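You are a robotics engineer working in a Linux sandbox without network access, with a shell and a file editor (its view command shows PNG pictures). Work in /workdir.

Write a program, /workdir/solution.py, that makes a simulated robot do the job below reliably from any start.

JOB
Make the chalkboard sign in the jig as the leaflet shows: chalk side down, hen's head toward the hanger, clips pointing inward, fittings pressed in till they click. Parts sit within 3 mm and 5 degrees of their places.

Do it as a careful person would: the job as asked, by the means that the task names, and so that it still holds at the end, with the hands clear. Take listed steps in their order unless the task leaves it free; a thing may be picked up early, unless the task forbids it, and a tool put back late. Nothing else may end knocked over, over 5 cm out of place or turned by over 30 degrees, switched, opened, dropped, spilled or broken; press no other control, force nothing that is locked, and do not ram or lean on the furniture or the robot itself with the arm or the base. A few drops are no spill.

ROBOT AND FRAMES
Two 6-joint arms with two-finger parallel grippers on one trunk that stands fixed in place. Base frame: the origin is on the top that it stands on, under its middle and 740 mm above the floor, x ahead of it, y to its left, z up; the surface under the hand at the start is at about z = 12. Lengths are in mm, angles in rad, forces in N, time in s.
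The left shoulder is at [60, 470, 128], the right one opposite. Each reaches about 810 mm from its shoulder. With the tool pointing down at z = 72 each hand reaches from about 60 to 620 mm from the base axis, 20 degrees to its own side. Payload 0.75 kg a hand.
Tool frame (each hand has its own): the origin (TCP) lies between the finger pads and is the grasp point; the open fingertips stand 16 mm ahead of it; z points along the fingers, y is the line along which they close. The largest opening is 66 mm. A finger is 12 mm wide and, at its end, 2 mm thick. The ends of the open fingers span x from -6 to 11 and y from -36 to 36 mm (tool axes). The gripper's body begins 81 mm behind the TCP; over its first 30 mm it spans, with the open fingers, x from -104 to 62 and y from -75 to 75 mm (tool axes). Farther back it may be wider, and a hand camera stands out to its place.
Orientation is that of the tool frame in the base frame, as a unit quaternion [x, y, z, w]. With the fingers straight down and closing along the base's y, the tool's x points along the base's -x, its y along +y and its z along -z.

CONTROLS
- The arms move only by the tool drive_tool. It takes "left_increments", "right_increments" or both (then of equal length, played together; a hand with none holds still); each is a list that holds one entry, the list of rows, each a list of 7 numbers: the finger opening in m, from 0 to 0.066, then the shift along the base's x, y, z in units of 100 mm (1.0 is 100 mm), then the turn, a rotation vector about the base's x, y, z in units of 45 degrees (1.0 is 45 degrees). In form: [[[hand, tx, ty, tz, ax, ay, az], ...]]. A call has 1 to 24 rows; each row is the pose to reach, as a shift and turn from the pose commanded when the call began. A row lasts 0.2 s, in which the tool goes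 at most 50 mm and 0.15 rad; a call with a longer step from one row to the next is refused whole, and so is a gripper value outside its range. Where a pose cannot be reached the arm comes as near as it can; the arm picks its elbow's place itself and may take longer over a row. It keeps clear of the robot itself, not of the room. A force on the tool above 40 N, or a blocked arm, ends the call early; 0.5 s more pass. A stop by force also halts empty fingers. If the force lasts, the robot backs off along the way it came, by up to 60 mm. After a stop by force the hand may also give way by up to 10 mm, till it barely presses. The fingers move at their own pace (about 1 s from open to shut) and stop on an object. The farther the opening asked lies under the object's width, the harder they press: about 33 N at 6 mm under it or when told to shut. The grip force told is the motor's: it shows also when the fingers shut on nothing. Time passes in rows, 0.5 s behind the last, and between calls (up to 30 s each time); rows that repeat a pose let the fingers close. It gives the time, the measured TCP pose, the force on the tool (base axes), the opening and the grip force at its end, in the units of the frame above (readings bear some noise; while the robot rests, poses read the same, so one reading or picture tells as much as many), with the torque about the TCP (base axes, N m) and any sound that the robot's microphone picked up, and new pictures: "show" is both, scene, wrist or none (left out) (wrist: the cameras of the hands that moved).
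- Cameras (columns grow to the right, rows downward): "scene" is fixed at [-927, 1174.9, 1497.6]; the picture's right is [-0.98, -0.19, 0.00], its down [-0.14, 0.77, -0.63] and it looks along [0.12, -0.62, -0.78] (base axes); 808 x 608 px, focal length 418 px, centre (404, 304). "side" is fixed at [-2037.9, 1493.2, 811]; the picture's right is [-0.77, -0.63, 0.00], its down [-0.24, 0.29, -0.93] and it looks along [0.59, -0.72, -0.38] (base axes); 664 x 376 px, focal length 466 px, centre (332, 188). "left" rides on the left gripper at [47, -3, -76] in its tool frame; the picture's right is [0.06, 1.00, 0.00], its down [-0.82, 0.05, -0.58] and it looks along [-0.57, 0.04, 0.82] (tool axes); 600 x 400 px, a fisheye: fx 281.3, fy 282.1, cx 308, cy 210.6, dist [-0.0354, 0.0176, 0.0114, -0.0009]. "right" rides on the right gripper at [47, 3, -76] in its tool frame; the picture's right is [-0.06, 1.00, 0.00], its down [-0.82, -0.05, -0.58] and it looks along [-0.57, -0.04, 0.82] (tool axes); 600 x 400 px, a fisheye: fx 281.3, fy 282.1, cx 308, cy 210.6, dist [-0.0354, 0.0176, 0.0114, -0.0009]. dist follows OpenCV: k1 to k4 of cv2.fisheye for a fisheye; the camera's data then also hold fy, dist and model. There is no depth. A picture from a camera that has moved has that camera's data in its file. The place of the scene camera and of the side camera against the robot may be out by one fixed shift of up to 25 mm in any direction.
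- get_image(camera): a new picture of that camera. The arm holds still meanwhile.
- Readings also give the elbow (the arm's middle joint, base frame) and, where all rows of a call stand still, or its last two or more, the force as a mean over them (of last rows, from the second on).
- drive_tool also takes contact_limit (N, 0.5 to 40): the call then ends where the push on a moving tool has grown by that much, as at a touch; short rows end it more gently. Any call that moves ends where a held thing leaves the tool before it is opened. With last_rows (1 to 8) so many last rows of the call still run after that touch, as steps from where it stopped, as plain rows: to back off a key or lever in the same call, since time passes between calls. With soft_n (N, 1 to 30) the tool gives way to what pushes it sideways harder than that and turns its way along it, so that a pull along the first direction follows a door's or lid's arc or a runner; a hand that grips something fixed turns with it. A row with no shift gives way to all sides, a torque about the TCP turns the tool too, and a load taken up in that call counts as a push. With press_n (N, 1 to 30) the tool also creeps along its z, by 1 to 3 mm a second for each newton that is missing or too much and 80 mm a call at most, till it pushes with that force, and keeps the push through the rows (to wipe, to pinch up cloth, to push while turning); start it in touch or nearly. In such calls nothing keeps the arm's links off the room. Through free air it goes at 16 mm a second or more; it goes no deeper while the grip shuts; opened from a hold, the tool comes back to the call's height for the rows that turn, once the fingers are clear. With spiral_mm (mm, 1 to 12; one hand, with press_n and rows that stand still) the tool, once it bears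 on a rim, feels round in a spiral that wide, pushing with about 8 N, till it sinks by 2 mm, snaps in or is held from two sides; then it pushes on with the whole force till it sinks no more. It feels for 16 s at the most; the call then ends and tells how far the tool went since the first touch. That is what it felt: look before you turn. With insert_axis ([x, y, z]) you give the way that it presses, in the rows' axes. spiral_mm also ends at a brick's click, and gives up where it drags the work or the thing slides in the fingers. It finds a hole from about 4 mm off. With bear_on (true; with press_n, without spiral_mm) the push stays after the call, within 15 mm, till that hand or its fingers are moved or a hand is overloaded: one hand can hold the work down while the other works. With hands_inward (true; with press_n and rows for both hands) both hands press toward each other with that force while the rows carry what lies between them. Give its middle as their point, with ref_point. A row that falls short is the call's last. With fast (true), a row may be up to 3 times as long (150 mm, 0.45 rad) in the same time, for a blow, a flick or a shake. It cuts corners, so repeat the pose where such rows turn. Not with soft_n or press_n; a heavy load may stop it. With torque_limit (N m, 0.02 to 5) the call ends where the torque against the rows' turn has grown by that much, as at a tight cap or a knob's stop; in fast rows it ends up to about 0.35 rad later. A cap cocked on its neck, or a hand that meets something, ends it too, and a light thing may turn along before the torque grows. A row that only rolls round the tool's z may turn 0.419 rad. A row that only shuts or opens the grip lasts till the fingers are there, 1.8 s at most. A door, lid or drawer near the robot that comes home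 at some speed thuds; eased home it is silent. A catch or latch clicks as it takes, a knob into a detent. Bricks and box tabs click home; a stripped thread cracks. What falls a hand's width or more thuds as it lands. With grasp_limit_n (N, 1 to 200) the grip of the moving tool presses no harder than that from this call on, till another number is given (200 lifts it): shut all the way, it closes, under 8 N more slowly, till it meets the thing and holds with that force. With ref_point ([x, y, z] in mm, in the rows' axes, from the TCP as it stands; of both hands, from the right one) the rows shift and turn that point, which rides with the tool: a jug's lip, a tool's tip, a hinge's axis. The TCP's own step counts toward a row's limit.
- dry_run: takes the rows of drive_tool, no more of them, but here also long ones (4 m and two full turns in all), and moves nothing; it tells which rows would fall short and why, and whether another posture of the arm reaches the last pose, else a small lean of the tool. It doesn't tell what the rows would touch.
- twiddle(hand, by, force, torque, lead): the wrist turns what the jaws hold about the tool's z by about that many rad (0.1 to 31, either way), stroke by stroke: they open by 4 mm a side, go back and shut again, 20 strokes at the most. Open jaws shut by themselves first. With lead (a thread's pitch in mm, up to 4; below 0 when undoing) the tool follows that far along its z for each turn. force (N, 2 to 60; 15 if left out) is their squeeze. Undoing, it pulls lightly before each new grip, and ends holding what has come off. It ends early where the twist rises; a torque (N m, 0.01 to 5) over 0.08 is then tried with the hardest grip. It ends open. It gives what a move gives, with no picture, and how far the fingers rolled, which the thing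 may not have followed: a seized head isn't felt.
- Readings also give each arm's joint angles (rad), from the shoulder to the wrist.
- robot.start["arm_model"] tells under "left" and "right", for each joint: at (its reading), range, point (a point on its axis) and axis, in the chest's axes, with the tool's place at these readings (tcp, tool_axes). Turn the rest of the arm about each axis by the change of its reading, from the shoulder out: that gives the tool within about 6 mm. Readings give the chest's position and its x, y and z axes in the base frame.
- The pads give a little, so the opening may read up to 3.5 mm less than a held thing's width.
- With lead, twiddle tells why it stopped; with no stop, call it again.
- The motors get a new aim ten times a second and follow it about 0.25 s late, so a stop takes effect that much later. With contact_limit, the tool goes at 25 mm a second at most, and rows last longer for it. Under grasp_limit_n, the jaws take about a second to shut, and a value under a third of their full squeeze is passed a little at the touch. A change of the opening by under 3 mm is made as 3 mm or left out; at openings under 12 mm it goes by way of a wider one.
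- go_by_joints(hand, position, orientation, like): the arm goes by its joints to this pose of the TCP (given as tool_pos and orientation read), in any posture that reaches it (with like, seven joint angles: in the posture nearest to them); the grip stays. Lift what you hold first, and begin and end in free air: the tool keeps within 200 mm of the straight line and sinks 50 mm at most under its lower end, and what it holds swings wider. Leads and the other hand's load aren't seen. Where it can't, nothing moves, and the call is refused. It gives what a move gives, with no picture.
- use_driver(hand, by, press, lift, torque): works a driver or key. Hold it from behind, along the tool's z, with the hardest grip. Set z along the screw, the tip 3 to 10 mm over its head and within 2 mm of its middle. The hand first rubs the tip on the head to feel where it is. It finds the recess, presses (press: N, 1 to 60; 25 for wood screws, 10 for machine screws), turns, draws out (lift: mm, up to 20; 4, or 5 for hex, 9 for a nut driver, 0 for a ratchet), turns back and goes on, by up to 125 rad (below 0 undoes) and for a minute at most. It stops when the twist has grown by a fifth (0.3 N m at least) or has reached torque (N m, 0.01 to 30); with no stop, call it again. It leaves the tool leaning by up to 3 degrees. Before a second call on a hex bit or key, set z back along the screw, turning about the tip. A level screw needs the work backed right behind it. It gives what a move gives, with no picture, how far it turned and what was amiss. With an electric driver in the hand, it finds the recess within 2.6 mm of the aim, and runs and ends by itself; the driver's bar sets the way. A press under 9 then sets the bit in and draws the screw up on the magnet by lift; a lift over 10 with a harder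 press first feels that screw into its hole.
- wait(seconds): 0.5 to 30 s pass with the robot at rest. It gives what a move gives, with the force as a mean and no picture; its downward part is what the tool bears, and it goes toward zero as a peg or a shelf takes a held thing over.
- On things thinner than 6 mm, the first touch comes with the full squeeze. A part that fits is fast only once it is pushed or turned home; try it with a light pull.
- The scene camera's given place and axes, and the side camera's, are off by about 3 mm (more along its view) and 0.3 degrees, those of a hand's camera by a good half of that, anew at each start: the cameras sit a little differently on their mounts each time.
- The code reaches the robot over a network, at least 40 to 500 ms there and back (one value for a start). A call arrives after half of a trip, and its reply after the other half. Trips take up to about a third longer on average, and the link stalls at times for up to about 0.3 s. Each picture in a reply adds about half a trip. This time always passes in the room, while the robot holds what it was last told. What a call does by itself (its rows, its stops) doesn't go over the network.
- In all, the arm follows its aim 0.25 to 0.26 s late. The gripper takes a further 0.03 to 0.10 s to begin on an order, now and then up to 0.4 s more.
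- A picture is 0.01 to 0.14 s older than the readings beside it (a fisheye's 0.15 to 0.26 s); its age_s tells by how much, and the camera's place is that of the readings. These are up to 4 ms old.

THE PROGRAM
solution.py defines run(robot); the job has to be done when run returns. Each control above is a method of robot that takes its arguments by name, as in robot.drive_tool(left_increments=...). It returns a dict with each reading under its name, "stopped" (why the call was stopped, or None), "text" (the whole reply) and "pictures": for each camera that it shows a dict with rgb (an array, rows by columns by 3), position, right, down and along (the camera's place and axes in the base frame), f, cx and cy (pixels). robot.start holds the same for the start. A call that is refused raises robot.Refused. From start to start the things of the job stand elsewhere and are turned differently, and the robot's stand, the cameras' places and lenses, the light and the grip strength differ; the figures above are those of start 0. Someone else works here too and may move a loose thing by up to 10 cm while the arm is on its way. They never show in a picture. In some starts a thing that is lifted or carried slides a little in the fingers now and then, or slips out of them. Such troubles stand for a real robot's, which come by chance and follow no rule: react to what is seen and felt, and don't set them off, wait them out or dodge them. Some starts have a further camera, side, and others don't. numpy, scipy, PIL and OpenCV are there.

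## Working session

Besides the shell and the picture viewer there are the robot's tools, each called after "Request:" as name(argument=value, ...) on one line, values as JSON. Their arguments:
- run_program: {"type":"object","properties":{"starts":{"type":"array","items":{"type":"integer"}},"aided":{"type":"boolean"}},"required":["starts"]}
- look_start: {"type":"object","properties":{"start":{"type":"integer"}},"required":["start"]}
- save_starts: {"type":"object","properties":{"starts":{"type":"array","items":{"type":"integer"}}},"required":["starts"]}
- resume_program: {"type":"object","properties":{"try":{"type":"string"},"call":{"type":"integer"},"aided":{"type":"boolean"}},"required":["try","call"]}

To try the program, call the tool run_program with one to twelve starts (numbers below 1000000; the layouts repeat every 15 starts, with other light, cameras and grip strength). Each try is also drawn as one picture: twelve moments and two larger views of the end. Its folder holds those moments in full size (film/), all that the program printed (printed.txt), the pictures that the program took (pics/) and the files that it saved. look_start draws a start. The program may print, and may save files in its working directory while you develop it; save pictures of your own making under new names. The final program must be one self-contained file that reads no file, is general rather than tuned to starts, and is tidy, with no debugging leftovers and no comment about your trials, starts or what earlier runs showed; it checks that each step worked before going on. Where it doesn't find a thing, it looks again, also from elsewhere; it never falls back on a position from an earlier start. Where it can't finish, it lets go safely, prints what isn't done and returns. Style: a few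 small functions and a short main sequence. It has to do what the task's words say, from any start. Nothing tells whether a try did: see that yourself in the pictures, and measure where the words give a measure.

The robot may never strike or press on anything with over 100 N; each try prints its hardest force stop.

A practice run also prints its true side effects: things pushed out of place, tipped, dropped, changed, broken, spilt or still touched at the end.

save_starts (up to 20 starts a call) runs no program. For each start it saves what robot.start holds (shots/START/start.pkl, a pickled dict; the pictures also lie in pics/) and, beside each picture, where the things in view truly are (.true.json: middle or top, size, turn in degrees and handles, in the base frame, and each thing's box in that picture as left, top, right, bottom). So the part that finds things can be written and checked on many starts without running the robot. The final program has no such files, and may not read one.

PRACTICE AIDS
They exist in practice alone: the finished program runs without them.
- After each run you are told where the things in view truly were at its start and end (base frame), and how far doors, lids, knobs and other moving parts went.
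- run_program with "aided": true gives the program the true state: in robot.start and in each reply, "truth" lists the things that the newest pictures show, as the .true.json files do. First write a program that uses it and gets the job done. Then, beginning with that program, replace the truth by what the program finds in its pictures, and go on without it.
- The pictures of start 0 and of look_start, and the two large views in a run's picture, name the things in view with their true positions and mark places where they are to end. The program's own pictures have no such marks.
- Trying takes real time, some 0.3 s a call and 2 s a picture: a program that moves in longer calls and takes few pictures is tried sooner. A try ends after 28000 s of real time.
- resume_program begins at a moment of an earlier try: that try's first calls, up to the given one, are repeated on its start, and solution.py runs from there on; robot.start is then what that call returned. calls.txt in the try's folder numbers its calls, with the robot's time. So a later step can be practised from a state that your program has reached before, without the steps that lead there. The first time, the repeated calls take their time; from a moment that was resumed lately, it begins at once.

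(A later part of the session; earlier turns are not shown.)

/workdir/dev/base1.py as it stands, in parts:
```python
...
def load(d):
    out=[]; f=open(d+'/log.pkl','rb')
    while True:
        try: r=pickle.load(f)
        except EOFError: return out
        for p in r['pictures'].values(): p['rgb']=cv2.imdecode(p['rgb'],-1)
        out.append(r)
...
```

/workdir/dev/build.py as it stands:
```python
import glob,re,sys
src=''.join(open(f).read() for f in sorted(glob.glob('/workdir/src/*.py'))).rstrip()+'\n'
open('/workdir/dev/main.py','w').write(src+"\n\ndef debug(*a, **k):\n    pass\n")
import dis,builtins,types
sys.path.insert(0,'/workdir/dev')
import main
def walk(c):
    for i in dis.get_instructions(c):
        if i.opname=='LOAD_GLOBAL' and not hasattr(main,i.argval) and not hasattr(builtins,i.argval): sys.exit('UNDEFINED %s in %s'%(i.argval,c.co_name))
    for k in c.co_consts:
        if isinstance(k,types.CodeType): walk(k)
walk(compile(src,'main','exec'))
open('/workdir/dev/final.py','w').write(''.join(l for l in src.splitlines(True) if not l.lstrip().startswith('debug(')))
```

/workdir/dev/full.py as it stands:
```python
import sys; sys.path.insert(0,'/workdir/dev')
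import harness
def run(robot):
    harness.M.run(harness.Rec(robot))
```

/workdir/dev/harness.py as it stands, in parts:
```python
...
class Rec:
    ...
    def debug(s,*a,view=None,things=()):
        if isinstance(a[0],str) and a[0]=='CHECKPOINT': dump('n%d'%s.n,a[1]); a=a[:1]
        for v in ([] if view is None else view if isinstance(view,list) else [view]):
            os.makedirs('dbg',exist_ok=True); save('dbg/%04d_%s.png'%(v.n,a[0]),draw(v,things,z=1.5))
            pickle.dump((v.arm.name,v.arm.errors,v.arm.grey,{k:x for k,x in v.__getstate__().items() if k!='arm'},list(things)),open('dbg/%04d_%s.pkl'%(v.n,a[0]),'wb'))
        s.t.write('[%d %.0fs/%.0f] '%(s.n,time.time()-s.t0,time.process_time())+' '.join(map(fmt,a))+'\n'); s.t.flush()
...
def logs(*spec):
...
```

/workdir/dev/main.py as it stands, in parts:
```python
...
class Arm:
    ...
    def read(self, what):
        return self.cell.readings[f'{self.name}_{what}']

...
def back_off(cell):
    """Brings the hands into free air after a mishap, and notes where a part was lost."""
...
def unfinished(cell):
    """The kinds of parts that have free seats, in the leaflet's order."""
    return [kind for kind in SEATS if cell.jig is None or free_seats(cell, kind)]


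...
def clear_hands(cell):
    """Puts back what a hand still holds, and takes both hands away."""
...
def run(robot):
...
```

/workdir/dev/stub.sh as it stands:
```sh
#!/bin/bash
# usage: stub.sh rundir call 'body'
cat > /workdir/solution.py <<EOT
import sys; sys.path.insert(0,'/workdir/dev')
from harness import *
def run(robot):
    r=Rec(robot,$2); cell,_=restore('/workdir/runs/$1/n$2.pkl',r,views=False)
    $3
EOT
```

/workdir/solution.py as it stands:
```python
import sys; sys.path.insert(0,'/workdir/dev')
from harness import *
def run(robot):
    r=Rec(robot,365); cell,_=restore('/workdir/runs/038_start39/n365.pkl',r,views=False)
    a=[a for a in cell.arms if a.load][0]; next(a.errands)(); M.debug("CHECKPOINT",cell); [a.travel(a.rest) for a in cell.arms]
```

View /workdir/v/a.png

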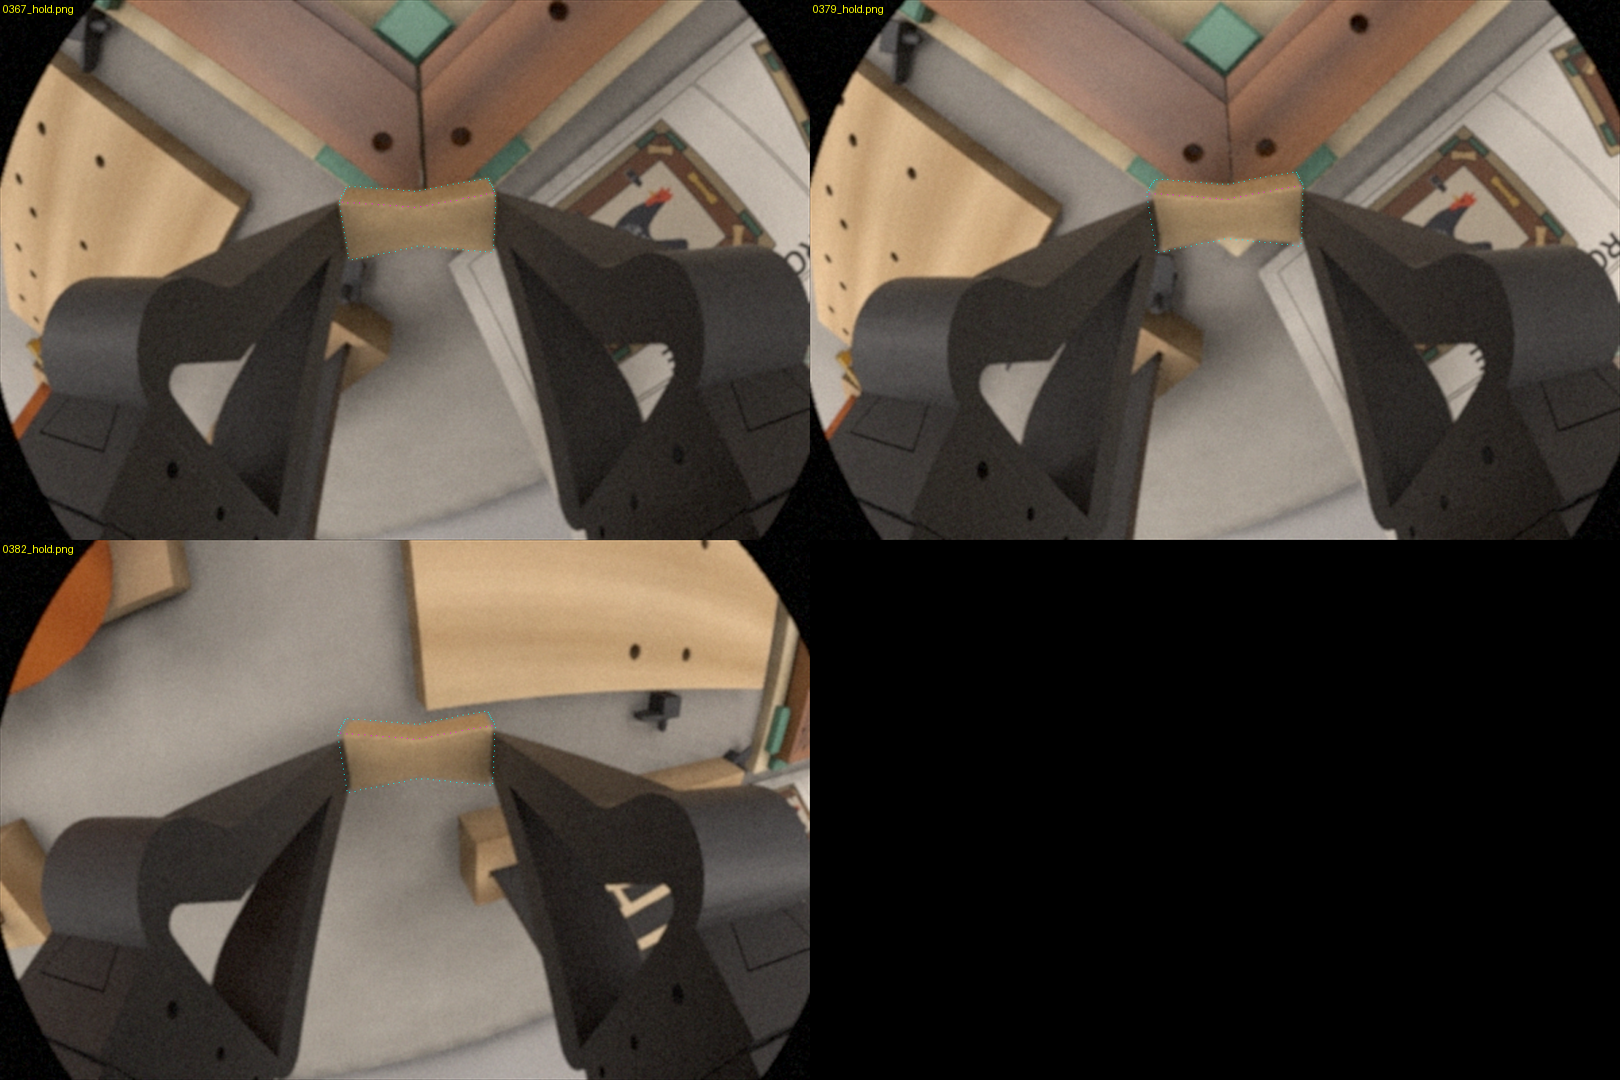

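```bash
cd /workdir; cat >> dev/harness.py <<'EOF'
def steps(cell,count):
    for _ in range(count):
        if not unfinished(cell): break
        kind = unfinished(cell)[0]
        step = next((next(arm.errands) for arm in cell.arms if arm.load), partial(advance, cell, kind))
        try: step()
        except (Trouble, ValueError) as trouble:
            M.debug('TROUBLE', trouble)
            with suppress(Trouble): back_off(cell)
        M.debug('CHECKPOINT', cell)
    clear_hands(cell)
EOF
dev/stub.sh 038_start39 385 '[setattr(t,"fitted",False) for t in cell.things if t.kind in RAILS and norm(t.middle-(434,-85,34))<150]; steps(cell,7)'; python3 -c "import solution"
```

```text
(no output)
```

Request:
resume_program(try="038_start39", call=385)

```text
start 39: the program ran to its end; ended at 1361 s after 88 calls; force stops 0; side effects: none; picture: runs/040_start39/film.png
truly, at the start (base frame, mm): long rail middle [59.0, 222.0, 11.0], turned 64.0 degrees; short rail middle [223.0, 301.0, 11.0], turned -110.0 degrees; long rail middle [387.0, 355.0, 11.0], turned -90.0 degrees; hanger rail middle [444.0, 305.0, 11.0], turned -91.0 degrees; hen chalkboard middle [475.0, -285.0, 78.0], turned -90.0 degrees; bow tie joiner middle [212.0, -141.0, 11.0], turned -53.0 degrees; bow tie joiner middle [118.0, -280.0, 11.0], turned 77.0 degrees; bow tie joiner middle [392.0, -427.0, 13.0], turned -138.0 degrees; bow tie joiner middle [191.0, -402.0, 11.0], turned -120.0 degrees; retaining clip middle [276.0, -141.0, 7.0], turned 160.0 degrees; retaining clip middle [32.0, -111.0, 7.0], turned 65.0 degrees; retaining clip middle [455.0, -157.0, 12.0], turned -150.0 degrees; retaining clip middle [413.0, -275.0, 7.0], turned 147.0 degrees; picture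 hanger middle [270.0, -463.0, 11.0], turned -43.0 degrees; leaflet middle [593.0, 81.0, 133.0], turned -92.0 degrees; orange pumpkin slat middle [305.0, -513.0, 78.0], turned 0.0 degrees
truly, at the end (base frame, mm): long rail middle [264.0, 30.0, 23.0], turned -90.0 degrees; short rail middle [350.0, -86.0, 23.0], turned 0.0 degrees; long rail middle [436.0, 29.0, 23.0], turned 90.0 degrees; hanger rail middle [349.0, 146.0, 23.0], turned -180.0 degrees; hen chalkboard middle [475.0, -285.0, 78.0], turned -90.0 degrees; bow tie joiner middle [265.0, -84.0, 35.0], turned -88.0 degrees; bow tie joiner middle [118.0, -280.0, 11.0], turned 78.0 degrees; bow tie joiner middle [434.0, -84.0, 35.0], turned 179.0 degrees; bow tie joiner middle [265.0, 144.0, 35.0], turned 1.0 degrees; retaining clip middle [276.0, -141.0, 7.0], turned 160.0 degrees; retaining clip middle [455.0, -157.0, 12.0], turned -150.0 degrees; retaining clip middle [413.0, -275.0, 7.0], turned 147.0 degrees; picture hanger middle [270.0, -463.0, 11.0], turned -43.0 degrees; orange pumpkin slat middle [305.0, -513.0, 78.0], turned 0.0 degrees; cream pumpkin slat middle [305.0, -554.0, 78.0], turned 0.0 degrees; orange pumpkin slat middle [305.0, -595.0, 78.0], turned 0.0 degrees
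```

```bash
cd /workdir; grep -v "settle\|approach" runs/040_start39/dbg.txt | cut -c1-180
```

```text
[392 65s/29] examine long rail <[434.8  16.1  23.8] [88.7  5.6 -0. ]> 0.53 [ -1.86 -12.36  13.19  -5.6    0.08  -1.02]
[392 65s/29] misfit 14.03 24.95
[392 65s/30] plan long rail 1.70 1.56 0 1 0 37.80 0.00 lean (20.61 15.00) [0. 0. 0.] <[436.7  29.2  12. ] [89.8  0.   0. ]>
[396 124s/31] take [-0.1  -1.04 -0.03  0.12 -0.01  0.06] 0.66
[402 153s/31] gripped 37.80 37.60 32.90 [ 0.31 -0.64  0.76  0.18  0.08 -0.15]
[403 160s/31] CHECKPOINT
[405 166s/32] hold [-0.37  0.03 -0.73 -0.19 -0.11  0.39] 0.71 37.60
[410 200s/32] laid [ 0.27  0.02 -0.26 -0.66 -0.72 -0.14] (0.90 -0.60 6.90)
[413 214s/32] CHECKPOINT
[420 269s/59] examine long rail <[436.6  28.4  11.2] [89.8  0.   0.1]> 0.59 [-0.64 -0.33 -0.43  0.79  0.78  0.17]
[420 269s/59] misfit 0.79 -0.70
[420 269s/59] CHECKPOINT
[426 348s/85] examine short rail <[350.2 -87.4   9.5] [-0.1 -0.3 -0.1]> 0.59 [ 0.87 -0.73 -2.49 -0.08 -0.1   0.17]
[426 348s/85] misfit 1.43 -1.96
[426 348s/85] CHECKPOINT
[431 412s/90] examine joiner <[ 394.3 -426.4   12.6] [ 87.  -12.3   7.6]> 0.75 [   0.56    0.4     0.27   -7.68   38.36 -175.65]
[431 412s/90] misfit 355.86 -16.39
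[431 416s/94] plan joiner 2.15 1.81 2 4 1 13 0.49 lean (14.41 0.00) [0. 0. 0.] <[434.5 -84.8  34. ] [44.8  0.   0. ]>
[433 439s/94] take [ 0.01 -0.13  0.01 -0.02  0.01 -0.12] 0.70
[436 450s/94] gripped 13 11.90 32.70 [-0.21  0.34  1.05  0.04  0.07  0.08]
[437 455s/94] CHECKPOINT
[439 475s/95] hold [ 0.36  0.11 -0.06 -0.02  0.2   0.11] 0.59 11.90
[439 475s/95] holes [-0.5  0.5] [-0.25  0.  ] [0.87 0.84] pitch 23.83
[446 525s/95] fed True [ 0.    0.   -1.28] [ 0.13 -0.64  4.01  0.01  0.03 -0.08] (1.80 2.30 4.20)
[447 531s/95] press 8 [-0.41  0.04  0.66  0.24 -0.25 -1.  ] (5.00 5.50 16.00) 11.90
[448 537s/95] NOTE heard: snap
[448 537s/95] press 17 [-0.55  0.4  -0.61  0.76 -0.28 -1.03] (7.50 7.90 23.60) 11.90
[451 548s/95] CHECKPOINT
[456 568s/99] examine joiner <[ 117.5 -279.1    9.2] [-57.8   0.    0. ]> 0.80 [  0.34  -0.44  -0.74   2.66   0.14 179.83]
[456 568s/99] misfit 533.11 -24.77
[456 599s/129] plan joiner 3.69 1.50 2 2 1 38 0.00 lean (0.00 0.00) [0. 0. 0.] <[152.   0.  10.] [0. 0. 0.]>
[458 625s/130] take [ 0.13  0.25  0.01  0.02 -0.04 -0.27] 0.80
[462 631s/130] gripped 38 36.70 32.80 [-0.38  0.97  0.96  0.06  0.27  0.24]
[463 634s/130] CHECKPOINT
[466 639s/130] hold [ 0.5   0.06 -0.06 -0.02 -0.08  0.15] 0.61 36.70
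```

```bash
cd /workdir; cp dev/full.py solution.py; python3 dev/build.py
```

```text
(no output)
```

Request:
run_program(starts=[40,41,42,43,44,45,46,47,48,49,53,54])

```text
start 40: the simulator could not run this start; take another

start 41: the simulator could not run this start; take another

start 42: the simulator could not run this start; take another

start 43: the simulator could not run this start; take another

start 44: the simulator could not run this start; take another

start 45: the simulator could not run this start; take another

start 46: the simulator could not run this start; take another

start 47: the simulator could not run this start; take another

start 48: the simulator could not run this start; take another

start 49: the simulator could not run this start; take another

start 53: the simulator could not run this start; take another

start 54: the simulator could not run this start; take another
```

```bash
cd /workdir; ls -d runs/04*; free -m; for d in runs/041*; do echo $d $(ls $d | wc -l) $(tail -1 $d/dbg.txt 2>/dev/null | cut -c1-100); done; dmesg 2>/dev/null | tail -5; ps aux --sort=-%mem | head -5 | cut -c1-200
```

```text
runs/040_start39
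runs/041_start40
runs/041_start41
runs/041_start42
runs/041_start43
runs/041_start44
runs/041_start45
runs/041_start46
runs/041_start47
runs/041_start48
runs/041_start49
runs/041_start53
runs/041_start54
               total        used        free      shared  buff/cache   available
Mem:            3984         350        3659          13         197        3634
Swap:              0           0           0
runs/041_start40 6 [74 1094s/107] CHECKPOINT
runs/041_start41 5 [74 1089s/102] spot clip [ 447.32 -404.81 9.61] <[ 444.1 -409.8 5.8] [80.4 85.3 78.9]> 0.74
runs/041_start42 5 [75 555s/51] spot joiner [ 270.73 -442.13 11.71] <[ 271. -440.3 9.1] [94.9 0.3 -2.2]> 0.84
runs/041_start43 5 [76 427s/33] large short rail 1.14 0.70 [-3.02 1.23 -0.01] <[-209.8 226.3 -0. ] [115.3 -0. 0
runs/041_start44 5 [76 1087s/104] spot clip [ 85.87 -291.38 9.57] <[ 86.3 -296.5 6.7] [ 89.1 85.5 -52.4]> 0.66
runs/041_start45 5 [74 511s/50] spot joiner [ 107.45 -245.37 11.56] <[ 108.2 -244.3 10.1] [-63.8 -0.5 0.7]> 0.81
runs/041_start46 5 [74 423s/33] large short rail 1.25 0.76 [-1.43 -0.3 -0.04] <[130.7 266.5 -0. ] [93.9 0. -0. ]>
runs/041_start47 5 [75 429s/33] large short rail 1.04 0.79 [-1.83 1.06 -0.03] <[-271.7 185.8 -0. ] [138.3 0. 0
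runs/041_start48 5 [75 1013s/80] spot joiner [ 472.47 -326.24 12.12] <[ 473.1 -325.8 9.9] [-162.8 -0.5 -2.9]>
runs/041_start49 5 [75 451s/40] spot joiner [ 183.75 -164.55 9.58] <[ 183.6 -164. 10.8] [ 53.9 3.3 176.4]> 0.70
runs/041_start53 5 [73 505s/51] spot joiner [ 68.72 -330.55 11.58] <[ 69.1 -330. 8.1] [34.9 0.4 -7.8]> 0.70
runs/041_start54 5 [74 1019s/78] spot joiner [ 189.04 -404.13 11.78] <[ 189.9 -401.3 10.1] [-76.3 1.1 -2. ]> 0.7
USER       PID %CPU %MEM    VSZ   RSS TTY      STAT START   TIME COMMAND
root         1  0.5  0.3  67748 14956 ?        S<Ll 01:19   3:43 /process_api --firecracker-init --addr 0.0.0.0:2024 --max-ws-buffer-size 32768 --block-local-connections --log-vsock-port 5002 --contro
agent    19831  0.0  0.1   7112  4236 ?        R    13:02   0:00 ps aux --sort=-%mem
agent    19833  0.0  0.0   7696  3428 ?        S    13:02   0:00 cut -c1-200
```

```bash
cd /workdir; ls -la runs/041_start40 runs/041_start43; cat runs/041_start40/printed.txt 2>/dev/null | tail; cut -c1-120 runs/041_start40/dbg.txt; ls dev; grep -l -i "replay" dev/*.py
```

```text
runs/041_start40:
total 184
drwxr-xr-x  4 agent agent   4096 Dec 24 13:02 .
drwxr-xr-x 86 agent agent   4096 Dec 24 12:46 ..
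drwxr-xr-x  2 agent agent   4096 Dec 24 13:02 .link
-rw-r--r--  1 agent agent   2455 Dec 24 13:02 dbg.txt
-rw-r--r--  1 agent agent 118464 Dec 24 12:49 log.pkl
-rw-r--r--  1 agent agent  42302 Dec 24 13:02 n74.pkl
drwxr-xr-x  2 agent agent   4096 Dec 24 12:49 pics
-rw-r--r--  1 agent agent      0 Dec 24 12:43 printed.txt
-rw-r--r--  1 agent agent    115 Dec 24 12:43 solution.py

runs/041_start43:
total 148
drwxr-xr-x  4 agent agent   4096 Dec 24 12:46 .
drwxr-xr-x 86 agent agent   4096 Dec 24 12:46 ..
drwxr-xr-x  2 agent agent   4096 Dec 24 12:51 .link
-rw-r--r--  1 agent agent   1518 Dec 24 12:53 dbg.txt
-rw-r--r--  1 agent agent 126750 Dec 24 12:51 log.pkl
drwxr-xr-x  2 agent agent   4096 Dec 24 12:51 pics
-rw-r--r--  1 agent agent      0 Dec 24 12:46 printed.txt
-rw-r--r--  1 agent agent    115 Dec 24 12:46 solution.py
[48 225s/9] calibrate 9 0.50 [348.63  30.35   0.  ] ([ 48.2   -2.81 -76.91] [ 44.34   2.1  -74.2 ]) [-0.24 -0.13 -0.36  
[74 337s/14] calibrate 19 0.65 [348.35  29.66  -0.  ] ([ 48.08  -2.7  -76.94] [ 44.34   1.94 -74.19]) [-0.33  0.14 -0.49
[74 342s/16] large tray 1.37 0.79 [ 0.45 -0.65  0.  ] <[ -39.7 -314.3   -0. ] [ 0. -0. -0.]>
[74 344s/18] large stand 0.93 0.57 [16.92 -0.47  0.  ] <[ 124.8 -314.    -0. ] [ 0.1 -0.  -0. ]>
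[74 348s/20] large rack 0.87 0.36 [  0.47 -26.96  -0.  ] <[ -59.5 -624.7   -0. ] [-0.1  0.   0. ]>
[74 350s/21] large post 0.96 0.28 [ 4.01 -4.96  0.05] <[  76.1 -674.6    0. ] [ 2.6  0.  -0. ]>
[74 355s/24] large leaflet 0.98 0.55 [ 3.07 -1.85 -0.  ] <[186.7 -15.4   0. ] [-0.2  0.   0. ]>
[74 359s/26] large long rail 1.34 0.76 [-0.4   0.65  0.02] <[ 27. 347.  -0.] [-90.8   0.    0. ]>
[74 363s/28] large long rail 1.34 0.70 [-0.93 -1.53  0.03] <[-149.4  208.7   -0. ] [73.6 -0.  -0. ]>
[74 367s/29] large short rail 1.38 0.77 [ 0.95  1.36 -0.  ] <[-43.6 355.7  -0. ] [-96.2  -0.   -0. ]>
[74 371s/30] large short rail 1.29 0.81 [ 0.74  0.98 -0.03] <[152.2 319.4  -0. ] [70.2  0.   0. ]>
[74 403s/39] spot joiner [ 421.34 -176.23   11.55] <[ 421.1 -175.     9.2] [69.8 -0.6 -5.6]> 0.81
[74 418s/42] spot joiner [ 430.95 -376.94   12.35] <[ 430.7 -376.2   10.4] [-179.1    1.3   -1. ]> 0.75
[74 435s/45] spot joiner [  84.45 -188.04   11.85] <[  86.1 -186.9    9.7] [-56.9   0.2   1.6]> 0.82
[74 454s/48] spot joiner [ 361.49 -435.21   12.17] <[ 362.6 -435.2    9.9] [-110.    -0.9   11. ]> 0.71
[74 520s/59] spot hanger [ 206.83 -471.17   14.7 ] <[ 208.5 -472.7    9.7] [-67.5  -0.6   2.3]> 0.66
[74 569s/67] spot clip [ 142.12 -127.14    8.42] <[ 144.5 -128.8    5.6] [166.3  85.7  42.7]> 0.77
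[74 1072s/100] spot clip [498.4  -19.73   9.01] <[505.  -21.8   6.5] [ -18.6   86.6 -142.1]> 0.63
[74 1088s/103] spot clip [ 105.61 -324.13    9.11] <[ 104.2 -324.3    5.9] [-173.2   87.4  -12.3]> 0.52
[74 1094s/107] spot clip [ 602.41 -366.57    8.86] <[ 600.4 -368.3    6.1] [-18.   89.3  39.8]> 0.62
[74 1094s/107] CHECKPOINT
__pycache__
base0.py
base1.py
build.py
cal0.py
calfit.py
ed.py
fake.py
final.py
full.py
geo.py
geofit.py
harness.py
holds.py
jigfit.py
kin.py
main.py
mont.py
ortho.py
presses.py
seg.sh
shape.py
show.sh
stub.sh
sum.py
t1.py
t10.py
t11.py
t12.py
t13.py
t14.py
t15.py
t16.py
t17.py
t18.py
t19.py
t2.py
t20.py
t21.py
t22.py
t23.py
t24.py
t25.py
t26.py
t27.py
t28.py
t29.py
t3.py
t30.py
t32.py
t33.py
t34.py
t35.py
t36.py
t37.py
t38.py
t39.py
t4.py
t40.py
t41.py
t42.py
t43.py
t44.py
t5.py
t6.py
t7.py
t8.py
t9.py
```

```bash
cd /workdir; cat dev/fake.py; ls runs/041_start40/pics | head -20; cat runs/041_start40/pics/004_left.json; ls shots/10; python3 - <<'EOF'
import pickle
d=pickle.load(open('/workdir/shots/10/start.pkl','rb')); print(d.keys())
EOF
```

```text
from harness import *
class Fake:
    class Refused(Exception): pass
    def __init__(s,n=0):
        s.start=pickle.load(open(f'/workdir/shots/{n}/start.pkl','rb')); s.st=dict(s.start)
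    def drive_tool(s,**kw):
        for h in('left','right'):
            if h+'_increments' in kw:
                R=np.array(kw[h+'_increments'][0]); T0=pose(s.st[h+'_tool_pos'],Rotation.from_quat(s.st[h+'_orientation']).as_rotvec())
                Ts=np.concatenate([[T0],moved(T0,R[:,1:]*np.repeat([100,45*DEG],3))]); g=gap(Ts[:-1],Ts[1:])
                assert norm(g[:,:3],axis=1).max()<50 and norm(g[:,3:],axis=1).max()<.15 and len(R)<=24,g
                s.st[h+'_tool_pos']=Ts[-1][:3,3]; s.st[h+'_orientation']=Rotation.from_matrix(Ts[-1][:3,:3]).as_quat()
                print(h,len(R),fmt(Ts[-1]),Ts[:,2,3].min().round(),Ts[:,2,3].max().round())
        s.st['text']='time'; return dict(s.st)
    def get_image(s,camera): return dict(text='',pictures={camera:dict(s.start['pictures'][camera])})
if __name__=='__main__':
    os.makedirs('/tmp/x_start0',exist_ok=True); os.chdir('/tmp/x_start0'); sys.path.insert(0,'/workdir'); import solution; solution.run(Fake()); print(open('dbg.txt').read())
000_left.json
000_left.png
000_right.json
000_right.png
000_scene.json
000_scene.png
000_side.json
000_side.png
004_left.json
004_left.png
006_left.json
006_left.png
009_left.json
009_left.png
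011_left.json
011_left.png
013_left.json
013_left.png
016_left.json
016_left.png
{"position": [261.3, 539.0, 314.0], "right": [-0.3999, 0.9164, -0.0135], "down": [0.7452, 0.3338, 0.5774], "along": [0.5336, 0.2208, -0.8164], "f": 281.3, "cx": 308.0, "cy": 210.6, "fy": 282.1, "dist": [-0.0354, 0.0176, 0.0114, -0.0009], "model": "fisheye", "age_s": 0.253}pics
start.pkl
dict_keys(['stopped', 'text', 'time', 'left_tool_pos', 'left_orientation', 'left_contact_force', 'left_moment', 'left_gripper_width', 'left_gripper_force', 'left_joint angles', 'left_elbow', 'right_tool_pos', 'right_orientation', 'right_contact_force', 'right_moment', 'right_gripper_width', 'right_gripper_force', 'right_joint angles', 'right_elbow', 'chest position', 'chest axes', 'pictures', 'arm_model'])
```

```bash
cd /workdir; cat > dev/replay.py <<'EOF'
from harness import *
import resource
class End(BaseException): pass
class Replay:
    class Refused(Exception): pass
    def __init__(s,run,upto):
        s.d=f'/workdir/runs/{run}'; s.log=logs((run,upto)); s.i=0
        s.pics=iter(sorted((f for f in glob.glob(s.d+'/pics/*.png') if '/000_' not in f),key=lambda f:int(f.split('/')[-1].split('_')[0])))
        s.start={'pictures':{h:s.pic(f'{s.d}/pics/000_{h}.png') for h in('left','right')}}
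        s.start.update({k:v for k,v in pickle.load(open('/workdir/shots/%s/start.pkl'%run.split('start')[1],'rb')).items()})
        s.t=time.process_time()
    def pic(s,f): return {**json.load(open(f[:-4]+'.json')),'rgb':cv2.imread(f)[...,::-1].copy()}
    def __getattr__(s,name):
        def call(**kw):
            dt=time.process_time()-s.t
            if dt>3: print('call',s.i,'cpu %.0f'%dt,'peak MB',resource.getrusage(0).ru_maxrss//1024,flush=True)
            if s.i>=len(s.log): raise End
            r=dict(s.log[s.i]); s.i+=1
            if r['call'][0]!=name: print('diverged',s.i); raise End
            if name=='get_image': r['pictures']={kw['camera']:s.pic(next(s.pics))}
            s.t=time.process_time(); return r
        return call
if __name__=='__main__':
    import cProfile,pstats
    M.debug=lambda *a,**k: a[0]!='CHECKPOINT' and print('%.0f %dMB'%(time.process_time(),resource.getrusage(0).ru_maxrss//1024),' '.join(map(fmt,a))[:130])
    p=cProfile.Profile(); p.enable()
    try: M.run(Replay(sys.argv[1],int(sys.argv[2])))
    except End: pass
    p.disable(); pstats.Stats(p).sort_stats('cumtime').print_stats('main.py',22)
EOF
ls shots
```

```text
0
1
10
11
12
13
14
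2
3
4
5
6
7
8
9
```

Request:
save_starts(starts=[40])

```text
shots/40: start.pkl, pics/000_scene.true.json, pics/000_right.true.json, pics/000_left.true.json, pics/000_side.true.json
```

```bash
cd /workdir/dev; python3 replay.py 041_start40 74 | cut -c1-170
```

```text
10 194MB calibrate 9 0.50 [348.63  30.35   0.  ] ([ 48.2   -2.81 -76.91] [ 44.34   2.1  -74.2 ]) [-0.24 -0.13 -0.36  0.64  0.01  0.76 -0.4 
16 227MB calibrate 19 0.65 [348.35  29.66  -0.  ] ([ 48.08  -2.7  -76.94] [ 44.34   1.94 -74.19]) [-0.33  0.14 -0.49  0.64 -0.01  0.7  -0.3
20 280MB large tray 1.37 0.79 [ 0.45 -0.65  0.  ] <[ -39.7 -314.3   -0. ] [ 0. -0. -0.]>
21 280MB large stand 0.93 0.57 [16.92 -0.47  0.  ] <[ 124.8 -314.    -0. ] [ 0.1 -0.  -0. ]>
24 280MB large rack 0.87 0.36 [  0.47 -26.96  -0.  ] <[ -59.5 -624.7   -0. ] [-0.1  0.   0. ]>
25 280MB large post 0.96 0.28 [ 4.01 -4.96  0.05] <[  76.1 -674.6    0. ] [ 2.6  0.  -0. ]>
28 280MB large leaflet 0.98 0.55 [ 3.07 -1.85 -0.  ] <[186.7 -15.4   0. ] [-0.2  0.   0. ]>
31 280MB large long rail 1.34 0.76 [-0.4   0.65  0.02] <[ 27. 347.  -0.] [-90.8   0.    0. ]>
32 280MB large long rail 1.34 0.70 [-0.93 -1.53  0.03] <[-149.4  208.7   -0. ] [73.6 -0.  -0. ]>
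34 280MB large short rail 1.38 0.77 [ 0.95  1.36 -0.  ] <[-43.6 355.7  -0. ] [-96.2  -0.   -0. ]>
36 280MB large short rail 1.29 0.81 [ 0.74  0.98 -0.03] <[152.2 319.4  -0. ] [70.2  0.   0. ]>
46 388MB spot joiner [ 421.34 -176.23   11.55] <[ 421.1 -175.     9.2] [69.8 -0.6 -5.6]> 0.81
50 395MB spot joiner [ 430.95 -376.94   12.35] <[ 430.7 -376.2   10.4] [-179.1    1.3   -1. ]> 0.75
55 395MB spot joiner [  84.45 -188.04   11.85] <[  86.1 -186.9    9.7] [-56.9   0.2   1.6]> 0.82
59 395MB spot joiner [ 361.49 -435.21   12.17] <[ 362.6 -435.2    9.9] [-110.    -0.9   11. ]> 0.71
71 406MB spot hanger [ 206.83 -471.17   14.7 ] <[ 208.5 -472.7    9.7] [-67.5  -0.6   2.3]> 0.66
81 406MB spot clip [ 142.12 -127.14    8.42] <[ 144.5 -128.8    5.6] [166.3  85.7  42.7]> 0.77
85 416MB spot clip [498.4  -19.73   9.01] <[505.  -21.8   6.5] [ -18.6   86.6 -142.1]> 0.63
90 416MB spot clip [ 105.61 -324.13    9.11] <[ 104.2 -324.3    5.9] [-173.2   87.4  -12.3]> 0.52
95 416MB spot clip [ 602.41 -366.57    8.86] <[ 600.4 -368.3    6.1] [-18.   89.3  39.8]> 0.62
call 74 cpu 83 peak MB 416
         4778531 function calls (4777920 primitive calls) in 80.850 seconds

   Ordered by: cumulative time
   List reduced from 611 to 109 due to restriction <'main.py'>
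   List reduced from 109 to 22 due to restriction <22>

   ncalls  tottime  percall  cumtime  percall filename:lineno(function)
        1    0.000    0.000   80.813   80.813 /workdir/dev/main.py:1683(run)
        1    0.000    0.000   80.717   80.717 /workdir/dev/main.py:1589(get_bearings)
        1    0.000    0.000   80.177   80.177 /workdir/dev/main.py:1555(survey)
        3    0.030    0.010   48.085   16.028 /workdir/dev/main.py:1014(find_fittings)
        9    0.073    0.008   34.672    3.852 /workdir/dev/main.py:996(recognise)
       12    0.301    0.025   21.871    1.823 /workdir/dev/main.py:844(colour_map)
      384    0.123    0.000   21.495    0.056 /workdir/dev/main.py:382(votes)
       45    2.406    0.053   17.611    0.391 /workdir/dev/main.py:979(best_shifts)
        9    0.001    0.000   17.466    1.941 /workdir/dev/main.py:890(find_large)
    16781    0.074    0.000   15.986    0.001 /workdir/dev/main.py:327(project)
       12    0.084    0.007   13.301    1.108 /workdir/dev/main.py:928(spots)
       27    1.890    0.070   12.035    0.446 /workdir/dev/main.py:957(sharp_edges)
    16781    8.584    0.001   11.715    0.001 /workdir/dev/main.py:272(project)
        1    0.001    0.001   10.205   10.205 /workdir/dev/main.py:905(find_bench)
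       33    0.002    0.000    9.355    0.283 /workdir/dev/main.py:710(look_from)
       36    0.016    0.000    8.136    0.226 /workdir/dev/main.py:634(travel)
      167    0.275    0.002    7.801    0.047 /workdir/dev/main.py:407(fit)
       42    0.008    0.000    7.395    0.176 /workdir/dev/main.py:678(relief)
       42    0.807    0.019    7.387    0.176 /workdir/dev/main.py:237(__init__)
      972    2.544    0.003    6.964    0.007 /workdir/dev/main.py:966(<genexpr>)
        2    0.002    0.001    6.221    3.111 /workdir/dev/main.py:740(sweep)
       18    0.000    0.000    5.630    0.313 /workdir/dev/main.py:425(best_fit)
```

Request:
save_starts(starts=[30,36])

```text
shots/30: start.pkl, pics/000_scene.true.json, pics/000_right.true.json, pics/000_left.true.json, pics/000_side.true.json
shots/36: start.pkl, pics/000_scene.true.json, pics/000_right.true.json, pics/000_left.true.json, pics/000_side.true.json
```

```bash
cd /workdir/dev; for d in ../runs/038*; do tail -1 $d/dbg.txt | cut -c1-60; done; python3 - <<'EOF'
s=open('replay.py').read()
a=s.index("            r=dict(s.log[s.i])"); b=s.index("            s.t=time.process_time(); return r")
s=s[:a]+"""            if name=='get_image':
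                while s.log[s.i]['call'][0]!=name: s.last.update(s.log[s.i]); s.i+=1
                r=dict(s.log[s.i]); s.i+=1; r['pictures']={kw['camera']:s.pic(next(s.pics))}
                if r['call'][1]!=kw: print('diverged',s.i); raise End
            elif s.log[s.i]['call'][0]!=name: r=s.last
            else: r=s.last=dict(s.log[s.i]); s.i+=1
"""+s[b:]
s=s.replace("a[0]!='CHECKPOINT' and","a[0] not in('CHECKPOINT',' settle',' approach') and").replace("'main.py',22","'main.py',45")
open('replay.py','w').write(s)
EOF
timeout 570 python3 replay.py 038_start30 2000 > /tmp/rp30_old.txt; grep -v "^call" /tmp/rp30_old.txt | tail -60 | cut -c1-150
```

```text
[692 3843s/769] CHECKPOINT
[618 3103s/659] CHECKPOINT
[1071 4485s/657] CHECKPOINT
[715 3581s/708] CHECKPOINT
[692 3175s/667] CHECKPOINT
[1915 7648s/880]  approach [ 0.78 -0.1   0.58 -0.03 -0.04 -0
Trying the long rail again: something is in the way of the left hand.
219 426MB TROUBLE something is in the way of the left hand
219 426MB hold [ 6.2   0.35  1.72  0.13  1.78 -1.32] 0.14 65.90
Trying the long rail again: something is in the way of the left hand.
219 426MB TROUBLE something is in the way of the left hand
diverged 215
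         13543771 function calls (13542804 primitive calls) in 197.879 seconds

   Ordered by: cumulative time
   List reduced from 689 to 154 due to restriction <'main.py'>
   List reduced from 154 to 45 due to restriction <45>

   ncalls  tottime  percall  cumtime  percall filename:lineno(function)
        1    0.000    0.000  197.808  197.808 /workdir/dev/main.py:1683(run)
        1    0.001    0.001  101.047  101.047 /workdir/dev/main.py:1653(assemble)
        1    0.000    0.000   96.653   96.653 /workdir/dev/main.py:1589(get_bearings)
        1    0.000    0.000   94.505   94.505 /workdir/dev/main.py:1555(survey)
        3    0.000    0.000   88.169   29.390 /workdir/dev/main.py:1634(advance)
        3    0.000    0.000   86.725   28.908 /workdir/dev/main.py:1272(pick_out)
        3    0.000    0.000   86.725   28.908 /workdir/dev/main.py:1228(examine)
        6    0.001    0.000   78.952   13.159 /workdir/dev/main.py:1221(fit_rail)
        6    0.003    0.001   78.005   13.001 /workdir/dev/main.py:1047(read_rail)
     1980    0.237    0.000   77.976    0.039 /workdir/dev/main.py:1049(support)
    19800    5.714    0.000   77.616    0.004 /workdir/dev/main.py:1030(find_hole)
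        3    0.044    0.015   61.818   20.606 /workdir/dev/main.py:1014(find_fittings)
       13    0.099    0.008   48.397    3.723 /workdir/dev/main.py:996(recognise)
    44994    0.242    0.000   29.665    0.001 /workdir/dev/main.py:327(project)
       65    3.824    0.059   24.939    0.384 /workdir/dev/main.py:979(best_shifts)
       12    0.269    0.022   21.483    1.790 /workdir/dev/main.py:844(colour_map)
      386    0.117    0.000   21.245    0.055 /workdir/dev/main.py:382(votes)
    44994   15.391    0.000   20.483    0.000 /workdir/dev/main.py:272(project)
       73    0.052    0.001   19.336    0.265 /workdir/dev/main.py:634(travel)
        9    0.001    0.000   17.443    1.938 /workdir/dev/main.py:890(find_large)
       92    0.026    0.000   16.819    0.183 /workdir/dev/main.py:678(relief)
       92    2.098    0.023   16.793    0.183 /workdir/dev/main.py:237(__init__)
       39    2.416    0.062   16.381    0.420 /workdir/dev/main.py:957(sharp_edges)
       14    0.099    0.007   13.269    0.948 /workdir/dev/main.py:928(spots)
      344    0.509    0.001   13.011    0.038 /workdir/dev/main.py:407(fit)
       44    0.003    0.000   12.723    0.289 /workdir/dev/main.py:710(look_from)
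    23644    2.680    0.000   11.616    0.000 /workdir/dev/main.py:373(unhidden)
       18    0.002    0.000   10.374    0.576 /workdir/dev/main.py:1335(set_down)
        1    0.001    0.001   10.093   10.093 /workdir/dev/main.py:905(find_bench)
       43    0.000    0.000    9.769    0.227 /workdir/dev/main.py:425(best_fit)
      312    0.005    0.000    9.766    0.031 /workdir/dev/main.py:426(<genexpr>)
     1404    3.274    0.002    9.542    0.007 /workdir/dev/main.py:966(<genexpr>)
        4    0.013    0.003    9.317    2.329 /workdir/dev/main.py:733(look_round)
       12    0.184    0.015    9.304    0.775 /workdir/dev/main.py:717(look_at)
    80521    8.818    0.000    9.161    0.000 /workdir/dev/main.py:54(carry)
    72768    0.230    0.000    8.403    0.000 /workdir/dev/main.py:283(sample)
     2818    1.161    0.000    8.063    0.003 /workdir/dev/main.py:387(match_edges)
        2    0.002    0.001    6.007    3.003 /workdir/dev/main.py:740(sweep)
        2    0.002    0.001    5.944    2.972 /workdir/dev/main.py:796(calibrate)
     4018    0.798    0.000    5.524    0.001 /workdir/dev/main.py:106(edges)
        3    1.293    0.431    5.380    1.793 /workdir/dev/main.py:944(aspects)
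      386    0.313    0.001    5.209    0.013 /workdir/dev/main.py:376(signs)
       22    0.003    0.000    4.409    0.200 /workdir/dev/main.py:1311(check_hold)
        9    0.288    0.032    4.305    0.478 /workdir/dev/main.py:854(match_plan)
     9043    1.981    0.000    4.285    0.000 /workdir/dev/main.py:96(hit)

/workdir/dev/main.py:1581: RuntimeWarning: Mean of empty slice.
  debug('hen', len(head), head.mean(0))
numpy/_core/_methods.py:136: RuntimeWarning: invalid value encountered in divide
  ret = um.true_divide(
```

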